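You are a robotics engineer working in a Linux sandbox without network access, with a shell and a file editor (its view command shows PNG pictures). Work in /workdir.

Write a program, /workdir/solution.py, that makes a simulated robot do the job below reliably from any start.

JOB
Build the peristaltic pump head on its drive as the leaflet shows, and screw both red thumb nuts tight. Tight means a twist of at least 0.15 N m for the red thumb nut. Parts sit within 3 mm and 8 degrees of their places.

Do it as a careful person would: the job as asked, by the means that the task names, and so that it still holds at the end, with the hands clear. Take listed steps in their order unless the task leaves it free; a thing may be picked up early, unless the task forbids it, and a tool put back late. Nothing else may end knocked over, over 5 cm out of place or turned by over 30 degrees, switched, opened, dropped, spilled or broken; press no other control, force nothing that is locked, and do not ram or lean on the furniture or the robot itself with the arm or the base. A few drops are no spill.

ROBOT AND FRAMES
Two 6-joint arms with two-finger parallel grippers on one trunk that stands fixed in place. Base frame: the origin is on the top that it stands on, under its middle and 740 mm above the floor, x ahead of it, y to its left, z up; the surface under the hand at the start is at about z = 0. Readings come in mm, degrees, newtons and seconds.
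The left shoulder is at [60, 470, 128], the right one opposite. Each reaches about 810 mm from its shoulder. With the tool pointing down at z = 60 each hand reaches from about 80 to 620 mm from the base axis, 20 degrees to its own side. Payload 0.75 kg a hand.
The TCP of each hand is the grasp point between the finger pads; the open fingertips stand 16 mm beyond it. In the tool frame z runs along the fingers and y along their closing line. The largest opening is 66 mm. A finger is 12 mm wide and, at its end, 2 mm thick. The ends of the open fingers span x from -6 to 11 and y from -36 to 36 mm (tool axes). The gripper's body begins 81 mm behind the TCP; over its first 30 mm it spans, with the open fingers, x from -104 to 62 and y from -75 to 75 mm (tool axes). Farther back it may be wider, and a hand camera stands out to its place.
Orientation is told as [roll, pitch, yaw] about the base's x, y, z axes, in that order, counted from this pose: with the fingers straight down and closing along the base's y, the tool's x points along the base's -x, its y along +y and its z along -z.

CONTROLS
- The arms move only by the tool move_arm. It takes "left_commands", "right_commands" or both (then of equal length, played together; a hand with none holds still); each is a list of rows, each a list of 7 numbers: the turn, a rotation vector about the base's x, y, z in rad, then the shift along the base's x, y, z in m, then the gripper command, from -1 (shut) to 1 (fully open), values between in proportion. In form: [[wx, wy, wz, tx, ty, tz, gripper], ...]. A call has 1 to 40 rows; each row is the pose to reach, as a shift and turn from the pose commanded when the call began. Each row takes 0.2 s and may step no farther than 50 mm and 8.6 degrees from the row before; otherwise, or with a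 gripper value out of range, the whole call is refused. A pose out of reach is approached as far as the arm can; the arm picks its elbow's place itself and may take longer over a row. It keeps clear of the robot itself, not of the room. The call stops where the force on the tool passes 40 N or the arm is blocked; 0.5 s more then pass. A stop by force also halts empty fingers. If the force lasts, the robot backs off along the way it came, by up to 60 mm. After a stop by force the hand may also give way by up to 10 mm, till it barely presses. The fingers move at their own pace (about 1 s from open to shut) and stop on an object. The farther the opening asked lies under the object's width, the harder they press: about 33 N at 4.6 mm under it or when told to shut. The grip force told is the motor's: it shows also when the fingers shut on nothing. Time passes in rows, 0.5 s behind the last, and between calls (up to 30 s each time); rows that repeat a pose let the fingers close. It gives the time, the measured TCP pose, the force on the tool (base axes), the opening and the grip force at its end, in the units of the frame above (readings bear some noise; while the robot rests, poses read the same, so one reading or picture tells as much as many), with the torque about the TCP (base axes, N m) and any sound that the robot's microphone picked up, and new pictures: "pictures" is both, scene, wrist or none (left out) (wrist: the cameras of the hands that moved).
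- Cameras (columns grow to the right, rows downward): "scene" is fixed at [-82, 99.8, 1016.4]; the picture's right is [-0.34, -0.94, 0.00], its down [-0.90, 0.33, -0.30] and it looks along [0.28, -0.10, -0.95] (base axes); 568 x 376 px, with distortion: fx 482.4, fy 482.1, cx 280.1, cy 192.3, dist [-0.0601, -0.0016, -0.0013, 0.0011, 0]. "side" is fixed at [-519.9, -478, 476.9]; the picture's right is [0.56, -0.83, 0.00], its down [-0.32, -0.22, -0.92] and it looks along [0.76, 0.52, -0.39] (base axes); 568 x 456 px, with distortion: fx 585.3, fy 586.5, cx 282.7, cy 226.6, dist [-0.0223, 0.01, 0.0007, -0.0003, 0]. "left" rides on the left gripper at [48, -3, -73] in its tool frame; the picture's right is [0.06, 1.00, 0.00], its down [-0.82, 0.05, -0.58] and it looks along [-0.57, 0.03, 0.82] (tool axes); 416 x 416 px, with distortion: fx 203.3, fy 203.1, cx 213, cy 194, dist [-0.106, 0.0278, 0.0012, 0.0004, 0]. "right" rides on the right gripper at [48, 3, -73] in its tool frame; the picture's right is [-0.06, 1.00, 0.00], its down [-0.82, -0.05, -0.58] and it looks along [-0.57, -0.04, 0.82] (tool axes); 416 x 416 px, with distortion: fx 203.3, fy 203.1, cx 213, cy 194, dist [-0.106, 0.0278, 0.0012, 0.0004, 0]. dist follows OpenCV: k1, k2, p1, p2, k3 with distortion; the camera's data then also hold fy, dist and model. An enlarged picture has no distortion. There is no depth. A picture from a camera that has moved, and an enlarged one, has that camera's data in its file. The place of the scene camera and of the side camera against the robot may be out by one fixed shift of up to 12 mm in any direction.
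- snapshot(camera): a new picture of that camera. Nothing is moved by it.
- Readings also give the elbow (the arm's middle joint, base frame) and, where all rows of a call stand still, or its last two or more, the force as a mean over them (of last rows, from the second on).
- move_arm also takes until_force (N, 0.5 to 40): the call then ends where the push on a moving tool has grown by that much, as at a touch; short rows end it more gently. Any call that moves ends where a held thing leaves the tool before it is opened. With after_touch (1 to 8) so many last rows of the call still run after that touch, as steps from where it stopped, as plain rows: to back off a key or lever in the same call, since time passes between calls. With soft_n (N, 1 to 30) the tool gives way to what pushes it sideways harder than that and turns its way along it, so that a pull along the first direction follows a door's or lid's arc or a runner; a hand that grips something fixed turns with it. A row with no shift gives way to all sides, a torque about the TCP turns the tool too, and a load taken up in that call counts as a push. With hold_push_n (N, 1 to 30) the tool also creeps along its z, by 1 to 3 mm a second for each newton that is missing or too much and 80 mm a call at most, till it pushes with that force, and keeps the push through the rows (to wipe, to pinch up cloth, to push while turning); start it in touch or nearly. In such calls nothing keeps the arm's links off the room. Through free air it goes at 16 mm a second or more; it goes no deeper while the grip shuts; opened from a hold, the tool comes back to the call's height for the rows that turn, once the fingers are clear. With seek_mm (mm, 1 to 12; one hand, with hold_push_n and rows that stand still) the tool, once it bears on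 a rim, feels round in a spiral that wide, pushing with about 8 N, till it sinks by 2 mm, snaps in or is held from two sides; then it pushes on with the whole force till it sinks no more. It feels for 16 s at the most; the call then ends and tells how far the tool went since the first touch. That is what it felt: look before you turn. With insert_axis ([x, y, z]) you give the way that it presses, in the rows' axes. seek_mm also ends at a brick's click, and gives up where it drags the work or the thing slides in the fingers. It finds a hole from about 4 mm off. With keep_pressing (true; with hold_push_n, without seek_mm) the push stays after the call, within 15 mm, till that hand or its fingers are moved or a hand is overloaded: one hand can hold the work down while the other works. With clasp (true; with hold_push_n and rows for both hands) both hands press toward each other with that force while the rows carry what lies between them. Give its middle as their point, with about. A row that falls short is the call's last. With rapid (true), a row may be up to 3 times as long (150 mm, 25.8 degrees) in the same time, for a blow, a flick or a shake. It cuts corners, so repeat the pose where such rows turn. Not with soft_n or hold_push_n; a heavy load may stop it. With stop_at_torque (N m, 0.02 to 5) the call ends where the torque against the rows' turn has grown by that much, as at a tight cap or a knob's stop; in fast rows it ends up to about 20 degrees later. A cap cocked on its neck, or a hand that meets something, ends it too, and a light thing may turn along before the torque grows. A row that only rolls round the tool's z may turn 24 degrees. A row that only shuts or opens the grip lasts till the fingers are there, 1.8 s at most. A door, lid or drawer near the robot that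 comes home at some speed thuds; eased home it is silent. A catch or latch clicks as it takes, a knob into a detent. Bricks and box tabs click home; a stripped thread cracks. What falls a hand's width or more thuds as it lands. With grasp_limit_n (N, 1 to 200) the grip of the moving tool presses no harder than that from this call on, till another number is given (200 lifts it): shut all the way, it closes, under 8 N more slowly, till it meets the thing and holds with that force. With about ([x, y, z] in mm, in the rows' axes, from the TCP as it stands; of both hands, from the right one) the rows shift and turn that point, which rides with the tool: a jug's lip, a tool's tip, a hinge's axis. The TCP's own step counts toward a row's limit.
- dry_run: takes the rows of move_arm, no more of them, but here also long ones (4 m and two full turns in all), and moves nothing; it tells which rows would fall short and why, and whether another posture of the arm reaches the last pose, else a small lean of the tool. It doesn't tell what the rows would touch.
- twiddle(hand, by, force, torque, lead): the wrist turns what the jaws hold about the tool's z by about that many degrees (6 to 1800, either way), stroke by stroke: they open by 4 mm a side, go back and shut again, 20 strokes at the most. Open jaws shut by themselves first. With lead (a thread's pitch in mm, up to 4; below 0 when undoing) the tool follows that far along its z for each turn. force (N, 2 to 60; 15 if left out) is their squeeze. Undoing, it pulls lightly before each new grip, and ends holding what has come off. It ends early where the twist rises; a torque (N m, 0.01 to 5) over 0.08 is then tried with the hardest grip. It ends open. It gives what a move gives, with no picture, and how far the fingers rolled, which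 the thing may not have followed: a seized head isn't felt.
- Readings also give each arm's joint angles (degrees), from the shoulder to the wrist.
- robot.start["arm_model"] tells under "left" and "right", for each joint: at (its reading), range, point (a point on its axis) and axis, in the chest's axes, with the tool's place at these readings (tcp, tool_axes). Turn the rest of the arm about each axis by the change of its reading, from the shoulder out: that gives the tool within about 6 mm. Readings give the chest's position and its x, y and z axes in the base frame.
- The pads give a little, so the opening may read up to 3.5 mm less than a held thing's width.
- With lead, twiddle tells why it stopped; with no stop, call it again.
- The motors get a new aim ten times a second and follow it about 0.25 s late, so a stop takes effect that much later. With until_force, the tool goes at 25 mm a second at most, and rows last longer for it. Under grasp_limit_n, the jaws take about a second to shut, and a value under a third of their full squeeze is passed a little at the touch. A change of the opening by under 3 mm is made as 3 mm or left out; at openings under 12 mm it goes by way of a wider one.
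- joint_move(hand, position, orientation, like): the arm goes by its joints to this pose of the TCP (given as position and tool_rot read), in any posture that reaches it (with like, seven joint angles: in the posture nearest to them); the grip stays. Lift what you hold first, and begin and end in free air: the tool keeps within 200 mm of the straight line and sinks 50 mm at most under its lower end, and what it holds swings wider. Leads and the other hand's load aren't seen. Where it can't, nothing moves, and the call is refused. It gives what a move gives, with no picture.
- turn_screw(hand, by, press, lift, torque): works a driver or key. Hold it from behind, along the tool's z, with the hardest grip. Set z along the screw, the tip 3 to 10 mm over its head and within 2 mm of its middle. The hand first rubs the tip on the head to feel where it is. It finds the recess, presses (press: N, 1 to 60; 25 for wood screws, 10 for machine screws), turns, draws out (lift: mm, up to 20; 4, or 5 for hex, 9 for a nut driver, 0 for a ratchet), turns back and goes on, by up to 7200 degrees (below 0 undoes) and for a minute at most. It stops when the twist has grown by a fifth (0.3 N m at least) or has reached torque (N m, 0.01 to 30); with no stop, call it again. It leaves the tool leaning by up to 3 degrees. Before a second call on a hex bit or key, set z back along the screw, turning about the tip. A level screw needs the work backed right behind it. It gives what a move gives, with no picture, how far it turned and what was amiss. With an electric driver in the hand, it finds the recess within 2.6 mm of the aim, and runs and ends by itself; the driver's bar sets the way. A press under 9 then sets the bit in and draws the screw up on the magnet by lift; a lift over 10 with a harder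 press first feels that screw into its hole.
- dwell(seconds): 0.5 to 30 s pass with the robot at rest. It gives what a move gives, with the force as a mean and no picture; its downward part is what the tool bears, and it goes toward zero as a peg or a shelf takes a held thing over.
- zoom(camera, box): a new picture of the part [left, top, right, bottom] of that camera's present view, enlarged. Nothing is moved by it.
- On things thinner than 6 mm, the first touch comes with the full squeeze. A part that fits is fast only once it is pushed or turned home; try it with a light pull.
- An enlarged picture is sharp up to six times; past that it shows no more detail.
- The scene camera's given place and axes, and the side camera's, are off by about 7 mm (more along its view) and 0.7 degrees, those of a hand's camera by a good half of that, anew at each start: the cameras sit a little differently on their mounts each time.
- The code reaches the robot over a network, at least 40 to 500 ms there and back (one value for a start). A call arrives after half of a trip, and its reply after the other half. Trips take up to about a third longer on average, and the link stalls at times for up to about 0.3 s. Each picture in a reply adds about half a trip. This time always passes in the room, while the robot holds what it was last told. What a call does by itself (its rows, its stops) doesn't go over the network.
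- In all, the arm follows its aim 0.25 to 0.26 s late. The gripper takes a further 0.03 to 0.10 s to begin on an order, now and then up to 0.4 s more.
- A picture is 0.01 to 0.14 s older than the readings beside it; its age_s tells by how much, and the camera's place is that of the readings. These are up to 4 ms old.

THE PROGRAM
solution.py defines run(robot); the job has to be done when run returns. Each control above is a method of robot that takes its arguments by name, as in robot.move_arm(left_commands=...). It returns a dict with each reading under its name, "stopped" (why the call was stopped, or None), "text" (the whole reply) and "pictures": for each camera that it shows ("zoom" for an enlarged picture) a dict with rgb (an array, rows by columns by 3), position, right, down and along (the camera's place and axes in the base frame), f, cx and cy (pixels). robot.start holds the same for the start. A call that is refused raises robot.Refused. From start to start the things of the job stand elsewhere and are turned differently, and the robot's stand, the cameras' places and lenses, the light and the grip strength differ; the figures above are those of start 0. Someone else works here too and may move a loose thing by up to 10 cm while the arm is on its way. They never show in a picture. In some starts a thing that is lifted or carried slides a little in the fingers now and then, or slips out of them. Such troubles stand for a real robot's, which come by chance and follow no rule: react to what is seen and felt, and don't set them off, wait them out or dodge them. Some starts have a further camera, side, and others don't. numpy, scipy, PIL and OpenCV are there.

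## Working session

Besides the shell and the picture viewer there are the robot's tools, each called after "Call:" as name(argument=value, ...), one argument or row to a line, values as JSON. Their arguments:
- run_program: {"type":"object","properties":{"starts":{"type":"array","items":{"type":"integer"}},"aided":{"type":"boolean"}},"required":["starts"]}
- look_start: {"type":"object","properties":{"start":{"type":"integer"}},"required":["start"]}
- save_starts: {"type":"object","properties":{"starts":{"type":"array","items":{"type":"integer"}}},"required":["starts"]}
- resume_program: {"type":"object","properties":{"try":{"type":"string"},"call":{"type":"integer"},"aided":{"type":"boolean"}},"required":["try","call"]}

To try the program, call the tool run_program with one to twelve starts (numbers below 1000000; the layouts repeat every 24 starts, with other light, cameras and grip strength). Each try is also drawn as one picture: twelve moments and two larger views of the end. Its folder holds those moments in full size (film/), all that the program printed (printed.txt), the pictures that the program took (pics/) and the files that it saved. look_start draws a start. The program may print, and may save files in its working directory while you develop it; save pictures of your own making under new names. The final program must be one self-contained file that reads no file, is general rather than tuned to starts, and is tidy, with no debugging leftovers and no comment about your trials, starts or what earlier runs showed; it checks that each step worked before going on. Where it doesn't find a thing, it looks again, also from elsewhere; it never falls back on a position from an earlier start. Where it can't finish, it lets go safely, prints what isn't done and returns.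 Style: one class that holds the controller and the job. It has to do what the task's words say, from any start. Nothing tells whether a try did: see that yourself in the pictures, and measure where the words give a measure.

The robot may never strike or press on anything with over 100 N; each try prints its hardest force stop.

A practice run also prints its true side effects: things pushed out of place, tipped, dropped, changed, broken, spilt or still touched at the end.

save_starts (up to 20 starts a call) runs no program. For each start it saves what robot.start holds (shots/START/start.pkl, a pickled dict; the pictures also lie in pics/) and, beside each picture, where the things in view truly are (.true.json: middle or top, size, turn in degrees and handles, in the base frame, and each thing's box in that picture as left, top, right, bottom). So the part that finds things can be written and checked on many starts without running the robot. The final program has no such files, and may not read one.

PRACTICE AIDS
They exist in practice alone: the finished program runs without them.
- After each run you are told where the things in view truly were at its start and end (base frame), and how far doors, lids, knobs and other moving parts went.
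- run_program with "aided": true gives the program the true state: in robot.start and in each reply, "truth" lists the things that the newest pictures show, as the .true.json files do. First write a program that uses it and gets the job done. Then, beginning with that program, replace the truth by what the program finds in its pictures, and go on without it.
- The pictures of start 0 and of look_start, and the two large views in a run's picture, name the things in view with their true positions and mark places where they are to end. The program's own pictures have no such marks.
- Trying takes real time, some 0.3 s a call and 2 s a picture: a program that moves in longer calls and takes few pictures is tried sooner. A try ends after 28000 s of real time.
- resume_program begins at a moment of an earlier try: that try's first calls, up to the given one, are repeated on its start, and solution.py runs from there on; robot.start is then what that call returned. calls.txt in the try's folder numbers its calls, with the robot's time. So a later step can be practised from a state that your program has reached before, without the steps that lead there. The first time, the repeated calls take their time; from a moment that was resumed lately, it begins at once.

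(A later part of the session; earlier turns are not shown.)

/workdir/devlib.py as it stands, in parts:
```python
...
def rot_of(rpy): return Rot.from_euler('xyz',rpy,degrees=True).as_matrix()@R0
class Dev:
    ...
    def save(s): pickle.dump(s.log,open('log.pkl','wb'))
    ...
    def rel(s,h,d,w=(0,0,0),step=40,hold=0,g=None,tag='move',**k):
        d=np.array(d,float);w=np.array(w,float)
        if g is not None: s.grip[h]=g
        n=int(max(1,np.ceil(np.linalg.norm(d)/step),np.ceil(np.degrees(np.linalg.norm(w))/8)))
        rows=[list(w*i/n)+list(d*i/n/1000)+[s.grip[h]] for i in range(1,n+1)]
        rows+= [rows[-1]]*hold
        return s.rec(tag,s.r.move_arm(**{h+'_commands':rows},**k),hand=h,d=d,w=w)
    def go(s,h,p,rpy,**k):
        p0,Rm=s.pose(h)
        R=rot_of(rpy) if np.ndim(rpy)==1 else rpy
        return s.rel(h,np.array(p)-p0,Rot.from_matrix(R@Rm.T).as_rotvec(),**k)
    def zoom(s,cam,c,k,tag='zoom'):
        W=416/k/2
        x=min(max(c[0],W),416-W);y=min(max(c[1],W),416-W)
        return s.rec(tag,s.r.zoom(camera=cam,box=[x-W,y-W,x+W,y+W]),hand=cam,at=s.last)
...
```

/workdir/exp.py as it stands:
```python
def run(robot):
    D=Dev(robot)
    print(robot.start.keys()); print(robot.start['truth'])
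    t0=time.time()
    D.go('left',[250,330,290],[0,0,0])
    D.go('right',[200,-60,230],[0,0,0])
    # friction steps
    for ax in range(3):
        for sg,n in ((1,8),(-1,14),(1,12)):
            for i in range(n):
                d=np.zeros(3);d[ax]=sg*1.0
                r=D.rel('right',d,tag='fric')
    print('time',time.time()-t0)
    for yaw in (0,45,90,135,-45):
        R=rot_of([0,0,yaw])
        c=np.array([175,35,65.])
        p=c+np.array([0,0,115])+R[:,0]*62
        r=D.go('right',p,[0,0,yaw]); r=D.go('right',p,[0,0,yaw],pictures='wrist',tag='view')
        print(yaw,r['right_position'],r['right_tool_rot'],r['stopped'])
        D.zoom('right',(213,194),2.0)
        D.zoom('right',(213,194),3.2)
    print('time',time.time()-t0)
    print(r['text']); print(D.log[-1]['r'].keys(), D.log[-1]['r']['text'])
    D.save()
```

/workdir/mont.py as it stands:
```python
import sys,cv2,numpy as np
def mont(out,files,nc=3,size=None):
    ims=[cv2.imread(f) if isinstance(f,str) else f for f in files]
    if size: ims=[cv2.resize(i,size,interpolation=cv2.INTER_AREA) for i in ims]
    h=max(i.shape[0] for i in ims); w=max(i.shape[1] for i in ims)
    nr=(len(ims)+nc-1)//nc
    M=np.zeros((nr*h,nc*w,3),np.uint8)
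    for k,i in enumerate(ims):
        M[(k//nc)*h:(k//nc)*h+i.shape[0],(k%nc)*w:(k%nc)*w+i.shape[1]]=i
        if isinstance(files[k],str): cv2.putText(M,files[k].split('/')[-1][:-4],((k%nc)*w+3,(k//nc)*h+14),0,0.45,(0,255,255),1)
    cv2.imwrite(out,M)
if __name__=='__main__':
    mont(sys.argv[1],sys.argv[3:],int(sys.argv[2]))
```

Call:
run_program(
  starts=[0,24,48],
  aided=true,
)

```text
start 0: the program ran to its end; ended at 151 s after 124 calls; force stops 0; side effects: none; picture: runs/004_start0/film.png
truly, at the start (base frame, mm): pump drive middle [170.0, 34.0, 58.0], turned 133.0 degrees; rotor middle [100.0, -216.0, 16.0], turned -48.0 degrees; rotor plate middle [183.0, -220.0, 22.0], turned -82.0 degrees; roller middle [9.0, -228.0, 10.0], turned 84.0 degrees; roller middle [322.0, -139.0, 10.0], turned -126.0 degrees; roller middle [207.0, -308.0, 10.0], turned 178.0 degrees; roller middle [26.0, -78.0, 10.0], turned 92.0 degrees; tube cassette middle [273.0, 300.0, 13.0], turned -115.0 degrees; red thumb nut middle [10.0, 186.0, 7.0], turned 55.0 degrees; red thumb nut middle [252.0, 199.0, 7.0], turned -87.0 degrees; pump head leaflet middle [491.0, 84.0, 133.0], turned -96.0 degrees; rotor rest middle [177.0, -176.0, 9.0], turned -82.0 degrees
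truly, at the end (base frame, mm): pump drive middle [170.0, 34.0, 58.0], turned 133.0 degrees; rotor middle [100.0, -216.0, 16.0], turned -48.0 degrees; rotor plate middle [183.0, -220.0, 22.0], turned -82.0 degrees; roller middle [9.0, -228.0, 10.0], turned 84.0 degrees; roller middle [322.0, -139.0, 10.0], turned -126.0 degrees; roller middle [207.0, -308.0, 10.0], turned 178.0 degrees; roller middle [26.0, -78.0, 10.0], turned 92.0 degrees; tube cassette middle [273.0, 300.0, 13.0], turned -115.0 degrees; red thumb nut middle [10.0, 186.0, 7.0], turned 55.0 degrees; red thumb nut middle [252.0, 199.0, 7.0], turned -87.0 degrees; rotor rest middle [177.0, -176.0, 9.0], turned -82.0 degrees; pump head leaflet middle [491.0, 84.0, 133.0], turned -96.0 degrees
.0], 'size': [16.0, 16.0, 19.0], 'yaw': 84.0, 'tilt': 0, 'foot_top_z': [0.0, 19.0]}, {'name': 'roller', 'centre': [322.0, -139.0, 10.0], 'size': [16.0, 16.0, 19.0], 'yaw': -126.0, 'tilt': 0, 'foot_top_z': [0.0, 19.0]}, {'name': 'roller', 'centre': [207.0, -308.0, 10.0], 'size': [16.0, 16.0, 19.0], 'yaw': 178.0, 'tilt': 0, 'foot_top_z': [0.0, 19.0]}, {'name': 'roller', 'centre': [26.0, -78.0, 10.0], 'size': [16.0, 16.0, 19.0], 'yaw': 92.0, 'tilt': 0, 'foot_top_z': [0.0, 19.0]}, {'name': 'tube cassette', 'centre': [273.0, 300.0, 13.0], 'size': [98.0, 125.0, 26.0], 'yaw': -115.0, 'tilt': 0, 'foot_top_z': [0.0, 26.0]}, {'name': 'red thumb nut', 'centre': [10.0, 186.0, 7.0], 'size': [20.0, 20.0, 14.0], 'yaw': 55.0, 'tilt': 0, 'foot_top_z': [0.0, 14.0]}, {'name': 'red thumb nut', 'centre': [252.0, 199.0, 7.0], 'size': [20.0, 20.0, 14.0], 'yaw': -87.0, 'tilt': 0, 'foot_top_z': [0.0, 14.0]}, {'name': 'pump head leaflet', 'centre': [491.0, 84.0, 133.0], 'size': [420.0, 193.0, 265.0], 'yaw': -96.0, 'tilt': 0, 'foot_top_z':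 [0.0, 265.0]}, {'name': 'rotor rest', 'centre': [177.0, -176.0, 9.0], 'size': [168.0, 84.0, 18.0], 'yaw': -82.0, 'tilt': 0, 'foot_top_z': [0.0, 18.0]}]
time 108.04031705856323
0 [113.2, 35.6, 181.8] [0.2, -0.2, -0.1] None
45 [131.4, -8.8, 179.1] [0.2, 0.4, 45.3] None
90 [176.3, -28.4, 180.5] [0.3, 0.1, 90.2] None
135 [220.4, -9.5, 183.2] [-0.1, -0.4, 135.3] None
-45 [160.1, 49.8, 177.6] [-0.5, -1.1, -105.8] None
time 139.4507703781128
t: 149.3
left_position: [250.6, 331.4, 297.7]
left_tool_rot: [-0.7, -0.2, 0.0]
left_ft_force: [-0.9, -0.5, 1.0]
left_moment: [0.01, 0.0, -0.03]
left_gripper_width: 65.9
left_grip_force: 0.0
left_joint angles: [35.6, -22.2, 0.0, 98.9, 0.5, 102.8, 35.7]
left_elbow: [12.8, 504.1, 427.9]
right_position: [160.1, 49.8, 177.6]
right_tool_rot: [-0.5, -1.1, -105.8]
right_ft_force: [-2.0, -7.6, -1.0]
right_moment: [-0.05, 0.06, 0.01]
right_gripper_width: 65.9
right_grip_force: 0.2
right_joint angles: [78.9, 40.0, 0.0, 38.9, 0.6, 102.1, -175.2]
right_elbow: [106.1, -235.9, 320.0]
right hand out of reach, approached as far as the arm can: row 1 (row 1: joint 6 at its end (1 is at the shoulder); short by 4.0 mm and 8.0 degrees)
right joints allow a turn about the tool's z of: [350.0, 0.0]
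chest position: [0.1, 0.1, 128.1]
chest axes: [[1.0, 0.0, 0.0], [0.0, 1.0, 0.0], [0.0, 0.0, 1.0]]
dict_keys(['stopped', 'text', '3.13 times; it has an f, cx and cy of its own', 'truth', 'pictures']) 3.13 times; it has an f, cx and cy of its own

start 24: the program ran to its end; ended at 103 s after 124 calls; force stops 0; side effects: none; picture: runs/004_start24/film.png
truly, at the start (base frame, mm): pump drive middle [170.0, 34.0, 58.0], turned 133.0 degrees; rotor middle [100.0, -216.0, 16.0], turned -48.0 degrees; rotor plate middle [183.0, -220.0, 22.0], turned -82.0 degrees; roller middle [9.0, -228.0, 10.0], turned 84.0 degrees; roller middle [322.0, -139.0, 10.0], turned -126.0 degrees; roller middle [207.0, -308.0, 10.0], turned 178.0 degrees; roller middle [26.0, -78.0, 10.0], turned 92.0 degrees; tube cassette middle [273.0, 300.0, 13.0], turned -115.0 degrees; red thumb nut middle [10.0, 186.0, 7.0], turned 55.0 degrees; red thumb nut middle [252.0, 199.0, 7.0], turned -87.0 degrees; pump head leaflet middle [491.0, 84.0, 133.0], turned -96.0 degrees; rotor rest middle [177.0, -176.0, 9.0], turned -82.0 degrees
truly, at the end (base frame, mm): pump drive middle [170.0, 34.0, 58.0], turned 133.0 degrees; rotor middle [100.0, -216.0, 16.0], turned -48.0 degrees; rotor plate middle [183.0, -220.0, 22.0], turned -82.0 degrees; roller middle [9.0, -228.0, 10.0], turned 84.0 degrees; roller middle [322.0, -139.0, 10.0], turned -126.0 degrees; roller middle [207.0, -308.0, 10.0], turned 178.0 degrees; roller middle [26.0, -78.0, 10.0], turned 92.0 degrees; tube cassette middle [273.0, 300.0, 13.0], turned -115.0 degrees; red thumb nut middle [10.0, 186.0, 7.0], turned 55.0 degrees; red thumb nut middle [252.0, 199.0, 7.0], turned -87.0 degrees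; rotor rest middle [177.0, -176.0, 9.0], turned -82.0 degrees; pump head leaflet middle [491.0, 84.0, 133.0], turned -96.0 degrees
 10.0], 'size': [16.0, 16.0, 19.0], 'yaw': 84.0, 'tilt': 0, 'foot_top_z': [0.0, 19.0]}, {'name': 'roller', 'centre': [322.0, -139.0, 10.0], 'size': [16.0, 16.0, 19.0], 'yaw': -126.0, 'tilt': 0, 'foot_top_z': [0.0, 19.0]}, {'name': 'roller', 'centre': [207.0, -308.0, 10.0], 'size': [16.0, 16.0, 19.0], 'yaw': 178.0, 'tilt': 0, 'foot_top_z': [0.0, 19.0]}, {'name': 'roller', 'centre': [26.0, -78.0, 10.0], 'size': [16.0, 16.0, 19.0], 'yaw': 92.0, 'tilt': 0, 'foot_top_z': [0.0, 19.0]}, {'name': 'tube cassette', 'centre': [273.0, 300.0, 13.0], 'size': [98.0, 125.0, 26.0], 'yaw': -115.0, 'tilt': 0, 'foot_top_z': [0.0, 26.0]}, {'name': 'red thumb nut', 'centre': [10.0, 186.0, 7.0], 'size': [20.0, 20.0, 14.0], 'yaw': 55.0, 'tilt': 0, 'foot_top_z': [0.0, 14.0]}, {'name': 'red thumb nut', 'centre': [252.0, 199.0, 7.0], 'size': [20.0, 20.0, 14.0], 'yaw': -87.0, 'tilt': 0, 'foot_top_z': [0.0, 14.0]}, {'name': 'pump head leaflet', 'centre': [491.0, 84.0, 133.0], 'size': [420.0, 193.0, 265.0], 'yaw': -96.0, 'tilt': 0, 'foot_top_z': [0.0, 265.0]}, {'name': 'rotor rest', 'centre': [177.0, -176.0, 9.0], 'size': [168.0, 84.0, 18.0], 'yaw': -82.0, 'tilt': 0, 'foot_top_z': [0.0, 18.0]}]
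time 79.45509195327759
0 [112.7, 37.2, 180.3] [0.1, -0.1, 0.0] None
45 [132.0, -9.6, 180.5] [0.1, 0.3, 45.1] None
90 [176.1, -28.4, 180.3] [0.5, 0.0, 90.2] None
135 [220.6, -8.7, 181.9] [-0.1, -0.4, 135.1] None
-45 [160.6, 49.5, 178.5] [-0.4, -1.3, -105.9] None
time 102.80020022392273
t: 102.1
left_position: [247.1, 331.8, 298.0]
left_tool_rot: [-0.8, -0.4, 0.3]
left_ft_force: [-0.2, 0.5, -0.2]
left_moment: [0.04, -0.02, 0.02]
left_gripper_width: 65.9
left_grip_force: 0.1
left_joint angles: [36.0, -22.9, 0.0, 99.4, 0.5, 102.7, 36.4]
left_elbow: [10.2, 506.2, 427.9]
right_position: [160.6, 49.5, 178.5]
right_tool_rot: [-0.4, -1.3, -105.9]
right_ft_force: [2.5, 4.7, 3.6]
right_moment: [-0.18, 0.09, 0.04]
right_gripper_width: 65.9
right_grip_force: 0.0
right_joint angles: [78.8, 40.3, 0.0, 38.2, 0.5, 102.7, -175.2]
right_elbow: [106.0, -234.8, 318.1]
right hand out of reach, approached as far as the arm can: row 1 (row 1: joint 6 at its end (1 is at the shoulder); short by 4.0 mm and 8.0 degrees)
right joints allow a turn about the tool's z of: [350.0, 0.0]
chest position: [0.0, 0.1, 127.9]
chest axes: [[1.0, 0.0, 0.0], [0.0, 1.0, 0.0], [0.0, 0.0, 1.0]]
dict_keys(['stopped', 'text', '3.13 times; it has an f, cx and cy of its own', 'truth', 'pictures']) 3.13 times; it has an f, cx and cy of its own

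start 48: the program ran to its end; ended at 109 s after 124 calls; force stops 0; side effects: none; picture: runs/004_start48/film.png
truly, at the start (base frame, mm): pump drive middle [170.0, 34.0, 58.0], turned 133.0 degrees; rotor middle [100.0, -216.0, 16.0], turned -48.0 degrees; rotor plate middle [183.0, -220.0, 22.0], turned -82.0 degrees; roller middle [9.0, -228.0, 10.0], turned 84.0 degrees; roller middle [322.0, -139.0, 10.0], turned -126.0 degrees; roller middle [207.0, -308.0, 10.0], turned 178.0 degrees; roller middle [26.0, -78.0, 10.0], turned 92.0 degrees; tube cassette middle [273.0, 300.0, 13.0], turned -115.0 degrees; red thumb nut middle [10.0, 186.0, 7.0], turned 55.0 degrees; red thumb nut middle [252.0, 199.0, 7.0], turned -87.0 degrees; pump head leaflet middle [491.0, 84.0, 133.0], turned -96.0 degrees; rotor rest middle [177.0, -176.0, 9.0], turned -82.0 degrees
truly, at the end (base frame, mm): pump drive middle [170.0, 34.0, 58.0], turned 133.0 degrees; rotor middle [100.0, -216.0, 16.0], turned -48.0 degrees; rotor plate middle [183.0, -220.0, 22.0], turned -82.0 degrees; roller middle [9.0, -228.0, 10.0], turned 84.0 degrees; roller middle [322.0, -139.0, 10.0], turned -126.0 degrees; roller middle [207.0, -308.0, 10.0], turned 178.0 degrees; roller middle [26.0, -78.0, 10.0], turned 92.0 degrees; tube cassette middle [273.0, 300.0, 13.0], turned -115.0 degrees; red thumb nut middle [10.0, 186.0, 7.0], turned 55.0 degrees; red thumb nut middle [252.0, 199.0, 7.0], turned -87.0 degrees; rotor rest middle [177.0, -176.0, 9.0], turned -82.0 degrees; pump head leaflet middle [491.0, 84.0, 133.0], turned -96.0 degrees
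0.0], 'size': [16.0, 16.0, 19.0], 'yaw': 84.0, 'tilt': 0, 'foot_top_z': [0.0, 19.0]}, {'name': 'roller', 'centre': [322.0, -139.0, 10.0], 'size': [16.0, 16.0, 19.0], 'yaw': -126.0, 'tilt': 0, 'foot_top_z': [0.0, 19.0]}, {'name': 'roller', 'centre': [207.0, -308.0, 10.0], 'size': [16.0, 16.0, 19.0], 'yaw': 178.0, 'tilt': 0, 'foot_top_z': [0.0, 19.0]}, {'name': 'roller', 'centre': [26.0, -78.0, 10.0], 'size': [16.0, 16.0, 19.0], 'yaw': 92.0, 'tilt': 0, 'foot_top_z': [0.0, 19.0]}, {'name': 'tube cassette', 'centre': [273.0, 300.0, 13.0], 'size': [98.0, 125.0, 26.0], 'yaw': -115.0, 'tilt': 0, 'foot_top_z': [0.0, 26.0]}, {'name': 'red thumb nut', 'centre': [10.0, 186.0, 7.0], 'size': [20.0, 20.0, 14.0], 'yaw': 55.0, 'tilt': 0, 'foot_top_z': [0.0, 14.0]}, {'name': 'red thumb nut', 'centre': [252.0, 199.0, 7.0], 'size': [20.0, 20.0, 14.0], 'yaw': -87.0, 'tilt': 0, 'foot_top_z': [0.0, 14.0]}, {'name': 'pump head leaflet', 'centre': [491.0, 84.0, 133.0], 'size': [420.0, 193.0, 265.0], 'yaw': -96.0, 'tilt': 0, 'foot_top_z': [0.0, 265.0]}, {'name': 'rotor rest', 'centre': [177.0, -176.0, 9.0], 'size': [168.0, 84.0, 18.0], 'yaw': -82.0, 'tilt': 0, 'foot_top_z': [0.0, 18.0]}]
time 83.62338948249817
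0 [113.2, 35.4, 179.3] [0.0, -0.2, 0.1] None
45 [130.5, -9.0, 180.3] [0.2, 0.2, 45.3] None
90 [176.8, -27.2, 180.6] [0.5, 0.2, 90.4] None
135 [219.1, -10.1, 180.7] [0.4, 0.0, 135.3] None
-45 [161.5, 51.2, 179.0] [-0.9, -1.6, -106.0] None
time 109.1738121509552
t: 108.6
left_position: [249.7, 330.9, 296.5]
left_tool_rot: [-0.7, -0.3, 0.0]
left_ft_force: [1.1, -0.3, 0.1]
left_moment: [0.0, -0.01, -0.01]
left_gripper_width: 65.9
left_grip_force: 0.0
left_joint angles: [35.9, -22.4, 0.0, 99.3, 0.4, 102.5, 35.9]
left_elbow: [11.8, 505.0, 428.0]
right_position: [161.5, 51.2, 179.0]
right_tool_rot: [-0.9, -1.6, -106.0]
right_ft_force: [-2.3, -12.5, -4.8]
right_moment: [0.13, -0.09, -0.02]
right_gripper_width: 65.9
right_grip_force: 0.1
right_joint angles: [78.6, 41.6, 0.0, 35.8, 1.1, 104.1, -175.2]
right_elbow: [108.0, -231.0, 313.0]
right hand out of reach, approached as far as the arm can: row 1 (row 1: joint 6 at its end (1 is at the shoulder); short by 4.0 mm and 7.0 degrees)
right joints allow a turn about the tool's z of: [350.0, 0.0]
chest position: [0.0, 0.1, 128.1]
chest axes: [[1.0, 0.0, 0.0], [0.0, 1.0, 0.0], [0.0, 0.0, 1.0]]
dict_keys(['stopped', 'text', '3.13 times; it has an f, cx and cy of its own', 'truth', 'pictures']) 3.13 times; it has an f, cx and cy of its own
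```

```bash
cd /workdir; ls runs runs/*24
```

```text
runs:
002_start0
004_start0
004_start24
004_start48

runs/004_start24:
calls.txt
film
film.png
log.pkl
pics
printed.txt
solution.py
```

```bash
cd /workdir
p=runs/004_start0/pics; ls $p | grep png | tr '\n' ' '; python3 mont.py pics/a.png 4 $(ls $p/*.png | tail -15 | head -12)
python3 - <<'E'
import pickle,numpy as np
import matplotlib
E
python3 - <<'E'
import pickle,numpy as np
np.set_printoptions(precision=1,suppress=True,linewidth=200)
L=pickle.load(open('/workdir/runs/004_start24/log.pkl','rb'))
c=np.zeros(3)
for i,e in enumerate([e for e in L if e['tag']=='fric']):
    r=e['r']; c+=e['d']
    if i<34 or i>=68: print(c,r['right_position'],r['right_tool_rot'],r['right_joint angles'],r['right_ft_force'])
E
```

```text
000_left.png 000_right.png 000_scene.png 000_side.png 127_right.png 128_zoom.png 129_zoom.png 131_right.png 132_zoom.png 134_zoom.png 136_right.png 137_zoom.png 138_zoom.png 141_right.png 142_zoom.png 143_zoom.png 145_right.png 147_zoom.png 148_zoom.png [1. 0. 0.] [204.3, -61.3, 231.0] [0.0, -0.6, 0.0] [70.8, 14.7, 0.0, 70.0, -0.5, 95.1, 70.7] [-3.1, -7.8, -4.1]
[2. 0. 0.] [204.3, -61.2, 231.1] [0.0, -0.6, 0.0] [70.8, 14.7, 0.0, 70.0, -0.5, 95.1, 70.7] [-3.0, -8.5, -2.9]
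[3. 0. 0.] [204.3, -61.1, 231.2] [0.1, -0.6, 0.0] [70.8, 14.8, 0.0, 69.9, -0.5, 95.1, 70.7] [-3.4, -7.8, -3.6]
[4. 0. 0.] [204.1, -61.5, 231.3] [-0.1, -0.5, 0.0] [70.8, 14.8, 0.0, 69.9, -0.5, 95.3, 70.7] [-2.8, -7.7, -4.9]
[5. 0. 0.] [204.5, -61.5, 232.1] [0.0, -0.6, 0.0] [70.8, 14.8, 0.0, 69.7, -0.5, 95.3, 70.7] [-2.8, -8.3, -4.2]
[6. 0. 0.] [204.9, -61.4, 232.2] [0.0, -0.6, -0.1] [70.7, 14.8, 0.0, 69.6, -0.5, 95.4, 70.7] [-2.9, -8.4, -4.1]
[7. 0. 0.] [205.8, -61.4, 232.3] [0.1, -0.6, -0.1] [70.6, 14.8, 0.0, 69.6, -0.5, 95.4, 70.6] [-3.3, -7.4, -3.8]
[8. 0. 0.] [205.9, -61.4, 232.3] [0.1, -0.6, -0.1] [70.6, 14.9, 0.0, 69.5, -0.5, 95.4, 70.6] [-2.4, -5.9, -3.1]
[7. 0. 0.] [206.0, -61.3, 232.4] [0.1, -0.6, -0.1] [70.6, 14.9, 0.0, 69.5, -0.5, 95.4, 70.6] [-2.1, -5.2, -3.0]
[6. 0. 0.] [206.0, -61.3, 232.5] [0.1, -0.6, -0.1] [70.6, 14.9, 0.0, 69.5, -0.5, 95.4, 70.6] [-1.5, -7.6, -3.6]
[5. 0. 0.] [205.5, -61.0, 232.6] [0.1, -0.6, 0.0] [70.6, 14.9, 0.0, 69.4, -0.5, 95.4, 70.6] [-2.4, -7.1, -4.2]
[4. 0. 0.] [205.5, -60.9, 232.6] [0.1, -0.6, 0.0] [70.7, 14.9, 0.0, 69.4, -0.5, 95.4, 70.6] [-3.1, -6.4, -4.2]
[3. 0. 0.] [204.0, -60.4, 232.5] [0.1, -0.6, 0.0] [70.9, 14.9, 0.0, 69.4, -0.5, 95.4, 70.8] [0.8, 2.0, 3.6]
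[2. 0. 0.] [202.6, -60.1, 232.3] [0.1, -0.6, 0.0] [71.1, 14.9, 0.0, 69.4, -0.5, 95.4, 71.0] [1.4, 1.7, 2.0]
[1. 0. 0.] [201.9, -60.0, 232.3] [0.0, -0.5, 0.0] [71.1, 14.9, 0.0, 69.5, -0.5, 95.4, 71.1] [1.1, 2.2, 2.8]
[0. 0. 0.] [201.1, -60.4, 230.8] [-0.2, -0.5, 0.0] [71.2, 14.9, 0.0, 69.8, -0.5, 95.4, 71.2] [1.3, 4.5, 2.9]
[-1.  0.  0.] [201.1, -60.4, 230.6] [-0.2, -0.5, 0.0] [71.2, 14.9, 0.0, 69.8, -0.5, 95.4, 71.2] [1.5, 3.2, 3.9]
[-2.  0.  0.] [199.6, -59.9, 230.3] [-0.3, -0.4, 0.0] [71.4, 14.9, 0.0, 69.8, -0.5, 95.4, 71.4] [0.1, 3.5, 3.0]
[-3.  0.  0.] [198.3, -59.7, 230.2] [-0.3, -0.4, 0.0] [71.6, 14.9, 0.0, 69.9, -0.5, 95.4, 71.5] [0.3, 0.3, 1.1]
[-4.  0.  0.] [197.6, -59.3, 230.0] [-0.3, -0.4, 0.0] [71.7, 14.9, 0.0, 69.9, -0.5, 95.4, 71.6] [1.7, 3.3, 2.5]
[-5.  0.  0.] [196.4, -59.6, 228.8] [-0.5, -0.4, 0.0] [71.8, 14.9, 0.0, 70.1, -0.5, 95.3, 71.7] [2.6, 4.2, 3.7]
[-6.  0.  0.] [195.0, -59.4, 228.9] [-0.5, -0.4, 0.0] [72.0, 14.9, 0.0, 70.2, -0.5, 95.3, 71.9] [0.3, 3.6, 1.6]
[-5.  0.  0.] [194.9, -59.4, 228.8] [-0.5, -0.4, 0.0] [72.0, 14.9, 0.0, 70.2, -0.5, 95.3, 71.9] [0.1, 3.4, 2.5]
[-4.  0.  0.] [194.9, -59.4, 228.7] [-0.5, -0.4, 0.0] [72.0, 14.9, 0.0, 70.2, -0.5, 95.3, 71.9] [0.4, 2.8, 2.6]
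[-3.  0.  0.] [195.5, -59.6, 228.7] [-0.5, -0.4, 0.0] [72.0, 14.9, 0.0, 70.2, -0.5, 95.3, 71.9] [-0.9, -1.4, -0.2]
[-2.  0.  0.] [196.9, -59.8, 228.6] [-0.5, -0.4, 0.0] [71.8, 14.9, 0.0, 70.2, -0.5, 95.3, 71.7] [0.9, 0.6, 1.3]
[-1.  0.  0.] [197.7, -60.1, 228.6] [-0.5, -0.4, -0.1] [71.7, 14.9, 0.0, 70.2, -0.5, 95.3, 71.6] [-0.9, -0.9, -0.2]
[0. 0. 0.] [198.8, -60.4, 228.6] [-0.5, -0.4, -0.1] [71.5, 14.9, 0.0, 70.2, -0.5, 95.3, 71.5] [-2.3, -4.5, -2.7]
[1. 0. 0.] [200.0, -60.8, 228.7] [-0.5, -0.4, -0.1] [71.3, 14.9, 0.0, 70.1, -0.5, 95.3, 71.3] [-1.3, -4.7, -2.3]
[2. 0. 0.] [200.6, -60.9, 228.6] [-0.4, -0.4, -0.1] [71.2, 14.9, 0.0, 70.1, -0.5, 95.3, 71.2] [-0.2, 0.7, 1.4]
[3. 0. 0.] [201.6, -61.2, 228.9] [-0.4, -0.4, -0.1] [71.1, 14.9, 0.0, 70.1, -0.5, 95.3, 71.1] [-1.4, -2.2, -1.1]
[4. 0. 0.] [203.0, -61.3, 228.8] [-0.4, -0.4, -0.1] [71.0, 14.9, 0.0, 70.0, -0.5, 95.3, 71.0] [-2.0, -5.7, -3.6]
[5. 0. 0.] [203.2, -61.3, 229.7] [-0.3, -0.4, -0.1] [70.9, 15.0, 0.0, 69.9, -0.5, 95.3, 70.9] [-2.3, -7.7, -4.6]
[6. 0. 0.] [204.8, -61.2, 230.5] [-0.1, -0.5, -0.1] [70.7, 15.0, 0.0, 69.7, -0.5, 95.3, 70.7] [-3.1, -7.5, -4.3]
[6. 6. 1.] [206.3, -56.6, 233.4] [0.1, -0.5, 0.0] [70.7, 15.9, 0.0, 67.8, -0.4, 96.0, 70.6] [-3.3, -8.6, -4.0]
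[6. 6. 2.] [206.4, -55.9, 234.0] [0.1, -0.5, 0.0] [70.8, 16.1, 0.0, 67.4, -0.4, 96.3, 70.7] [-3.0, -7.6, -4.5]
[6. 6. 3.] [206.2, -55.3, 235.1] [0.0, -0.5, 0.0] [70.8, 16.2, 0.0, 67.0, -0.4, 96.6, 70.7] [-3.4, -8.9, -5.4]
[6. 6. 4.] [205.6, -55.4, 235.4] [0.0, -0.5, 0.0] [70.9, 16.2, 0.0, 66.9, -0.4, 96.7, 70.8] [-1.9, -8.5, -4.9]
[6. 6. 5.] [205.4, -55.6, 237.3] [0.0, -0.5, 0.0] [70.9, 16.3, 0.0, 66.5, -0.4, 97.1, 70.8] [-2.6, -8.9, -4.7]
[6. 6. 6.] [205.4, -55.4, 237.8] [0.0, -0.5, 0.0] [70.9, 16.3, 0.0, 66.4, -0.4, 97.2, 70.8] [-2.8, -8.7, -4.5]
[6. 6. 7.] [205.5, -55.1, 238.6] [0.1, -0.5, 0.0] [70.9, 16.3, 0.0, 66.2, -0.4, 97.3, 70.8] [-3.3, -8.9, -5.2]
[6. 6. 8.] [205.4, -55.2, 238.7] [0.0, -0.5, 0.0] [70.9, 16.3, 0.0, 66.2, -0.4, 97.4, 70.8] [-2.7, -7.4, -3.4]
[6. 6. 7.] [205.4, -55.1, 238.8] [0.0, -0.5, 0.0] [70.9, 16.3, 0.0, 66.1, -0.4, 97.4, 70.8] [-2.2, -7.0, -3.1]
[6. 6. 6.] [205.4, -55.0, 238.9] [0.0, -0.5, 0.0] [70.9, 16.3, 0.0, 66.1, -0.4, 97.4, 70.8] [-2.8, -6.5, -3.9]
[6. 6. 5.] [205.4, -54.9, 238.9] [0.0, -0.5, 0.0] [70.9, 16.3, 0.0, 66.1, -0.4, 97.4, 70.8] [-1.8, -4.7, -1.3]
[6. 6. 4.] [205.6, -54.5, 238.7] [0.2, -0.6, 0.0] [70.9, 16.4, 0.0, 66.1, -0.4, 97.2, 70.8] [0.9, 1.7, 3.4]
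[6. 6. 3.] [205.8, -54.6, 236.5] [0.0, -0.5, 0.0] [70.9, 16.4, 0.0, 66.5, -0.4, 96.9, 70.8] [0.8, 2.8, 2.8]
[6. 6. 2.] [205.7, -54.8, 234.4] [0.0, -0.5, 0.0] [70.9, 16.4, 0.0, 66.9, -0.4, 96.6, 70.8] [1.8, 2.4, 3.8]
[6. 6. 1.] [205.8, -54.4, 234.2] [0.0, -0.5, 0.0] [70.9, 16.4, 0.0, 66.9, -0.4, 96.5, 70.8] [0.5, 1.5, 3.2]
[6. 6. 0.] [205.7, -54.6, 233.4] [0.0, -0.5, 0.0] [70.9, 16.4, 0.0, 67.1, -0.4, 96.3, 70.8] [1.5, 2.6, 4.2]
[ 6.  6. -1.] [205.9, -54.4, 231.8] [0.0, -0.5, 0.0] [70.9, 16.4, 0.0, 67.4, -0.4, 96.1, 70.8] [1.9, 2.9, 3.2]
[ 6.  6. -2.] [206.0, -53.8, 231.1] [0.0, -0.5, 0.0] [70.9, 16.4, 0.0, 67.6, -0.4, 95.8, 70.8] [1.1, 2.6, 2.9]
[ 6.  6. -3.] [205.8, -54.1, 229.2] [-0.1, -0.5, 0.0] [70.9, 16.4, 0.0, 67.9, -0.4, 95.6, 70.8] [1.3, 2.9, 3.4]
[ 6.  6. -4.] [206.0, -54.1, 227.7] [-0.1, -0.5, 0.0] [70.9, 16.4, 0.0, 68.2, -0.4, 95.4, 70.8] [1.0, 3.0, 3.4]
[ 6.  6. -5.] [206.0, -54.1, 227.2] [-0.1, -0.5, 0.0] [70.9, 16.4, 0.0, 68.2, -0.4, 95.3, 70.8] [0.9, 2.5, 3.6]
[ 6.  6. -6.] [205.9, -54.2, 225.5] [-0.1, -0.4, 0.0] [70.9, 16.4, 0.0, 68.6, -0.4, 95.0, 70.8] [1.2, 2.9, 4.2]
[ 6.  6. -5.] [205.8, -54.2, 225.3] [-0.2, -0.4, 0.0] [70.9, 16.4, 0.0, 68.6, -0.4, 95.0, 70.8] [-0.4, -0.5, 0.8]
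[ 6.  6. -4.] [205.7, -54.4, 225.3] [-0.3, -0.4, 0.0] [70.9, 16.4, 0.0, 68.6, -0.4, 95.1, 70.8] [-1.8, -4.2, -3.1]
[ 6.  6. -3.] [205.5, -54.8, 225.2] [-0.4, -0.4, 0.0] [70.9, 16.4, 0.0, 68.6, -0.4, 95.3, 70.8] [-2.3, -4.2, -3.2]
[ 6.  6. -2.] [205.5, -54.8, 225.4] [-0.4, -0.4, 0.0] [70.9, 16.4, 0.0, 68.5, -0.4, 95.3, 70.8] [-2.5, -6.2, -4.4]
[ 6.  6. -1.] [205.3, -55.2, 225.6] [-0.5, -0.3, 0.0] [70.9, 16.4, 0.0, 68.5, -0.4, 95.5, 70.8] [-2.6, -6.1, -3.3]
[6. 6. 0.] [205.5, -54.9, 227.2] [-0.3, -0.4, 0.0] [70.9, 16.4, 0.0, 68.2, -0.4, 95.6, 70.8] [-1.8, -7.0, -4.2]
[6. 6. 1.] [205.7, -54.7, 229.3] [-0.3, -0.4, 0.0] [70.9, 16.5, 0.0, 67.8, -0.4, 95.9, 70.8] [-3.1, -7.2, -4.8]
[6. 6. 2.] [205.6, -55.1, 229.5] [-0.4, -0.4, 0.0] [70.9, 16.5, 0.0, 67.7, -0.4, 96.0, 70.8] [-2.4, -6.4, -4.1]
[6. 6. 3.] [205.6, -55.0, 230.8] [-0.4, -0.4, 0.0] [70.9, 16.5, 0.0, 67.4, -0.4, 96.3, 70.8] [-2.5, -7.4, -4.6]
[6. 6. 4.] [205.4, -54.8, 232.5] [-0.3, -0.4, 0.0] [70.9, 16.5, 0.0, 67.1, -0.4, 96.5, 70.8] [-2.2, -5.7, -4.4]
[6. 6. 5.] [205.4, -55.1, 233.3] [-0.3, -0.4, 0.0] [70.9, 16.5, 0.0, 66.9, -0.4, 96.8, 70.8] [-1.6, -7.7, -4.3]
[6. 6. 6.] [205.6, -54.9, 235.5] [-0.2, -0.4, 0.0] [70.9, 16.5, 0.0, 66.5, -0.4, 97.0, 70.8] [-2.1, -7.8, -4.7]Traceback (most recent call last):
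  File "<stdin>", line 2, in <module>
ModuleNotFoundError: No module named 'matplotlib'
```

View /workdir/pics/a.png

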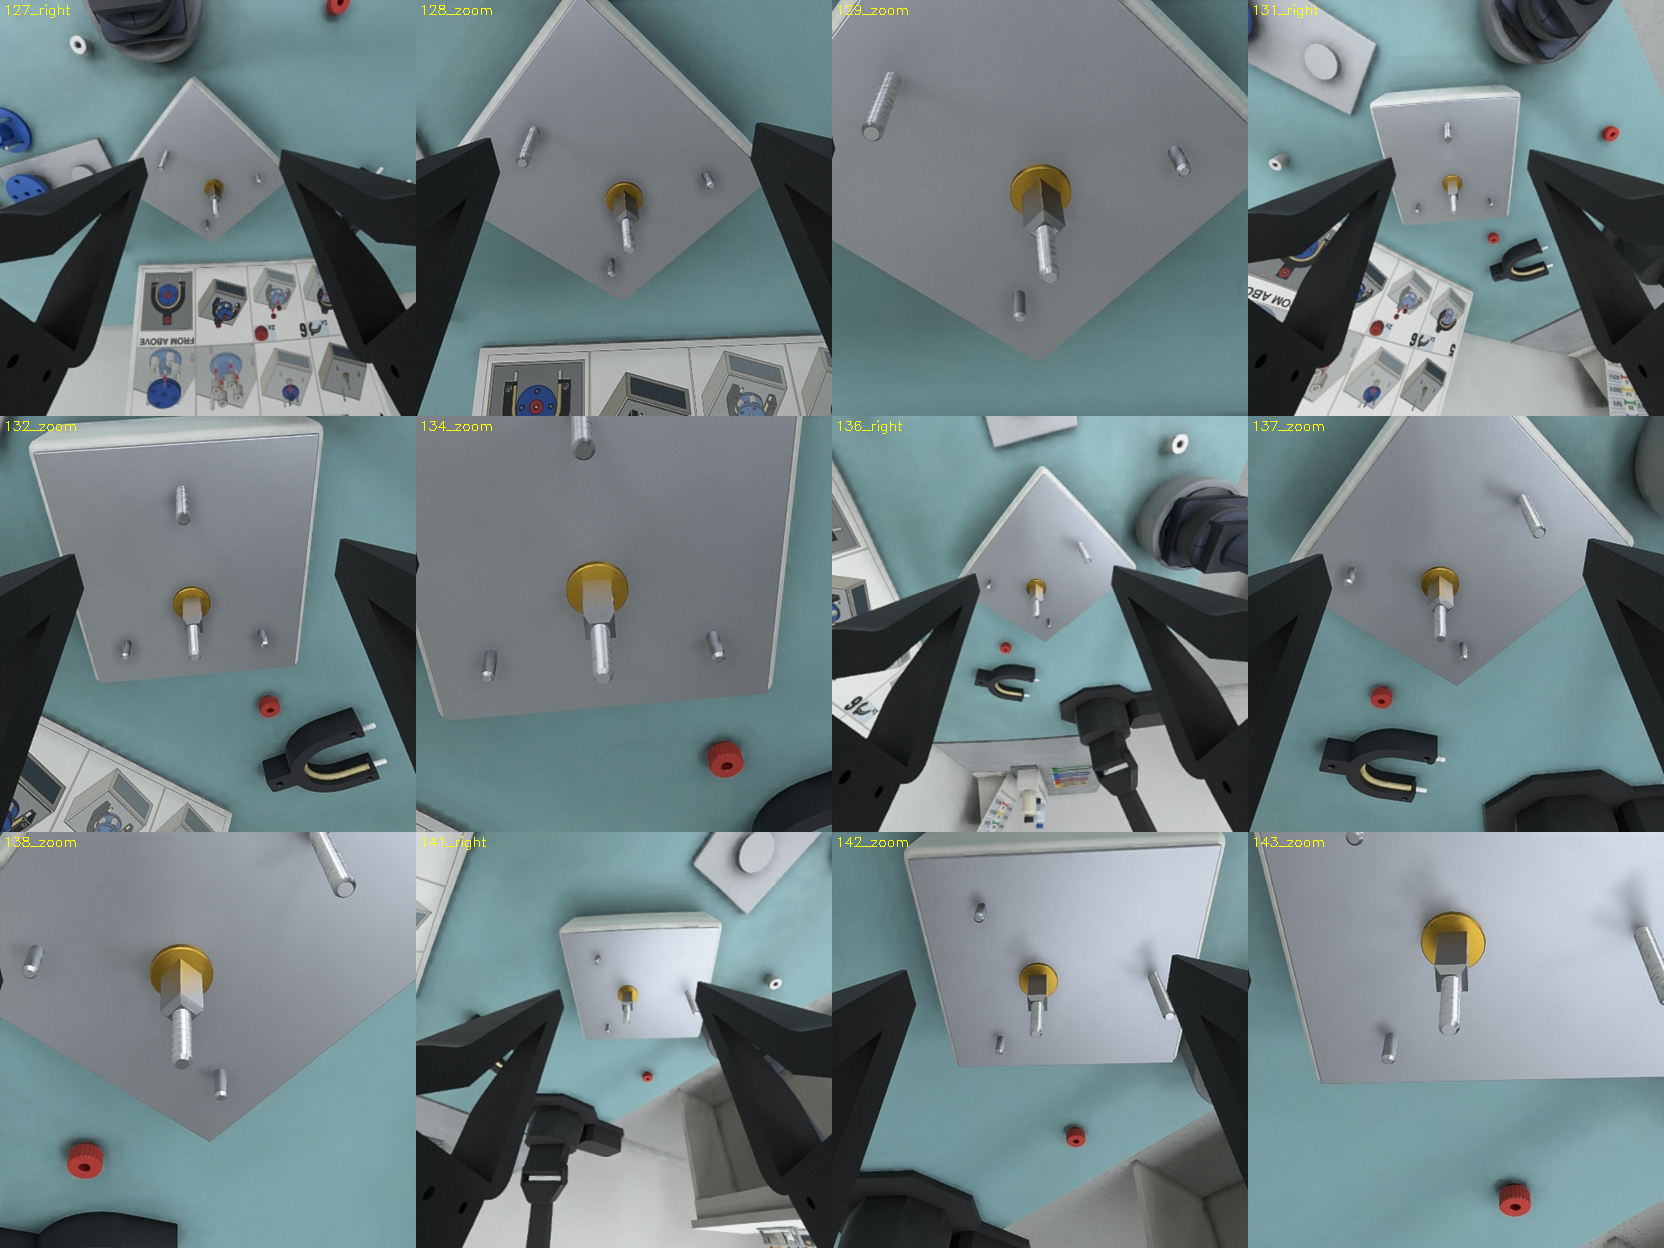

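```bash
cd /workdir; cat > exp.py <<'E'
import cv2
def proj(pic,P):
    v=np.array(P)-pic['position']; x,y,z=v@pic['right'],v@pic['down'],v@pic['along']
    x/=z;y/=z;r2=x*x+y*y;k=1-0.106*r2+0.0278*r2*r2
    return np.array([pic['cx']+pic['f']*x*k,pic['cy']+pic['f']*y*k])
def blob(pic,kind,near):
    im=pic['rgb'].astype(float);R,G,B=im[...,0],im[...,1],im[...,2]
    m={'blue':(B>1.35*G)&(B>60),'red':(R>1.6*G)&(R>60),'white':(R>0.93*G)&(R>110),'brass':(R>1.5*B)&(G>1.3*B)&(R>70)}[kind]
    n,lab,st,ce=cv2.connectedComponentsWithStats(m.astype(np.uint8))
    c=[(np.linalg.norm(ce[i]-near),i) for i in range(1,n) if st[i,4]>40]
    if not c or min(c)[0]>50: return near
    s=st[min(c)[1]]
    return np.array([s[0]+s[2]/2,s[1]+s[3]/2])
def run(robot):
    D=Dev(robot)
    T={}
    for t in robot.start['truth']: T.setdefault(t['name'],[]).append(t)
    D.go('left',[250,330,290],[0,0,0])
    def views(h,c,kind,dist,zooms,yaws,name):
        c=np.array(c,float)
        for yaw,ang in yaws:
            R=rot_of([0,0,yaw]); a=np.radians(ang)
            cam=c+dist*(np.array([0,0,1])*np.cos(a)+R[:,0]*np.sin(a))
            p=cam-R@np.array([48,0,-73])
            D.go(h,p,[0,0,yaw]); r=D.go(h,p,[0,0,yaw],pictures='wrist',tag='view_'+name)
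            pic=r['pictures'][h]; u=proj(pic,c)
            if kind: u=blob(pic,kind,u)
            for k in zooms: D.zoom(h,u,k,tag='zoom_'+name)
        D.rel(h,[0,0,200-p[2]])
    ys=[(0,35),(60,35),(125,35),(60,5)]
    D.go('right',[150,-200,200],[0,0,0])
    views('right',T['rotor'][0]['centre'],'blue',150,[3.6],ys,'rotor')
    views('right',T['rotor plate'][0]['centre'],'blue',140,[3.8],ys,'plate')
    ro=min(T['roller'],key=lambda t:np.hypot(t['centre'][0]-207,t['centre'][1]+308))
    views('right',ro['centre'],'white',135,[6],ys[1:],'roller')
    D.go('right',[200,-60,230],[0,0,0])
    views('right',[177,41,85],'brass',160,[2,4.5],[(0,35),(70,35),(140,35),(90,5)],'drive')
    D.go('right',[250,-300,250],[0,0,0])
    ys=[(0,35),(-60,35),(-125,35),(-60,5)]
    nu=max(T['red thumb nut'],key=lambda t:t['centre'][0])
    views('left',nu['centre'],'red',140,[6],ys[:2]+ys[3:],'nut')
    views('left',T['tube cassette'][0]['centre'],None,220,[2.4],ys+[(50,35)],'cassette')
    D.save()
E
cat devlib.py exp.py > solution.py
```

```text
(no output)
```

Call:
run_program(
  starts=[0,24],
  aided=true,
)

```text
start 0: the program ran to its end; ended at 129 s after 83 calls; force stops 0; side effects: none; picture: runs/005_start0/film.png
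truly, at the start (base frame, mm): pump drive middle [170.0, 34.0, 58.0], turned 133.0 degrees; rotor middle [100.0, -216.0, 16.0], turned -48.0 degrees; rotor plate middle [183.0, -220.0, 22.0], turned -82.0 degrees; roller middle [9.0, -228.0, 10.0], turned 84.0 degrees; roller middle [322.0, -139.0, 10.0], turned -126.0 degrees; roller middle [207.0, -308.0, 10.0], turned 178.0 degrees; roller middle [26.0, -78.0, 10.0], turned 92.0 degrees; tube cassette middle [273.0, 300.0, 13.0], turned -115.0 degrees; red thumb nut middle [10.0, 186.0, 7.0], turned 55.0 degrees; red thumb nut middle [252.0, 199.0, 7.0], turned -87.0 degrees; pump head leaflet middle [491.0, 84.0, 133.0], turned -96.0 degrees; rotor rest middle [177.0, -176.0, 9.0], turned -82.0 degrees
truly, at the end (base frame, mm): pump drive middle [170.0, 34.0, 58.0], turned 133.0 degrees; rotor middle [100.0, -216.0, 16.0], turned -48.0 degrees; rotor plate middle [183.0, -220.0, 22.0], turned -82.0 degrees; roller middle [9.0, -228.0, 10.0], turned 84.0 degrees; roller middle [322.0, -139.0, 10.0], turned -126.0 degrees; roller middle [207.0, -308.0, 10.0], turned 178.0 degrees; roller middle [26.0, -78.0, 10.0], turned 92.0 degrees; tube cassette middle [273.0, 300.0, 13.0], turned -115.0 degrees; red thumb nut middle [10.0, 186.0, 7.0], turned 55.0 degrees; red thumb nut middle [252.0, 199.0, 7.0], turned -87.0 degrees; rotor rest middle [177.0, -176.0, 9.0], turned -82.0 degrees; pump head leaflet middle [491.0, 84.0, 133.0], turned -96.0 degrees

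start 24: the program ran to its end; ended at 93 s after 83 calls; force stops 0; side effects: none; picture: runs/005_start24/film.png
truly, at the start (base frame, mm): pump drive middle [170.0, 34.0, 58.0], turned 133.0 degrees; rotor middle [100.0, -216.0, 16.0], turned -48.0 degrees; rotor plate middle [183.0, -220.0, 22.0], turned -82.0 degrees; roller middle [9.0, -228.0, 10.0], turned 84.0 degrees; roller middle [322.0, -139.0, 10.0], turned -126.0 degrees; roller middle [207.0, -308.0, 10.0], turned 178.0 degrees; roller middle [26.0, -78.0, 10.0], turned 92.0 degrees; tube cassette middle [273.0, 300.0, 13.0], turned -115.0 degrees; red thumb nut middle [10.0, 186.0, 7.0], turned 55.0 degrees; red thumb nut middle [252.0, 199.0, 7.0], turned -87.0 degrees; pump head leaflet middle [491.0, 84.0, 133.0], turned -96.0 degrees; rotor rest middle [177.0, -176.0, 9.0], turned -82.0 degrees
truly, at the end (base frame, mm): pump drive middle [170.0, 34.0, 58.0], turned 133.0 degrees; rotor middle [100.0, -216.0, 16.0], turned -48.0 degrees; rotor plate middle [183.0, -220.0, 22.0], turned -82.0 degrees; roller middle [9.0, -228.0, 10.0], turned 84.0 degrees; roller middle [322.0, -139.0, 10.0], turned -126.0 degrees; roller middle [130.0, -304.0, 10.0], turned -176.0 degrees; roller middle [26.0, -78.0, 10.0], turned 92.0 degrees; tube cassette middle [273.0, 300.0, 13.0], turned -115.0 degrees; red thumb nut middle [10.0, 186.0, 7.0], turned 55.0 degrees; red thumb nut middle [252.0, 199.0, 7.0], turned -87.0 degrees; rotor rest middle [177.0, -176.0, 9.0], turned -82.0 degrees; pump head leaflet middle [491.0, 84.0, 133.0], turned -96.0 degrees
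```

```bash
cd /workdir; p=$(ls -d runs/*_start0 | tail -1)/pics; echo $p; ls $p/*zoom.png | wc -l;  python3 mont.py pics/a.png 4 $(ls $p/*zoom.png | head -12);  python3 mont.py pics/b.png 4 $(ls $p/*zoom.png | tail -15)
```

```text
runs/005_start0/pics
27
```

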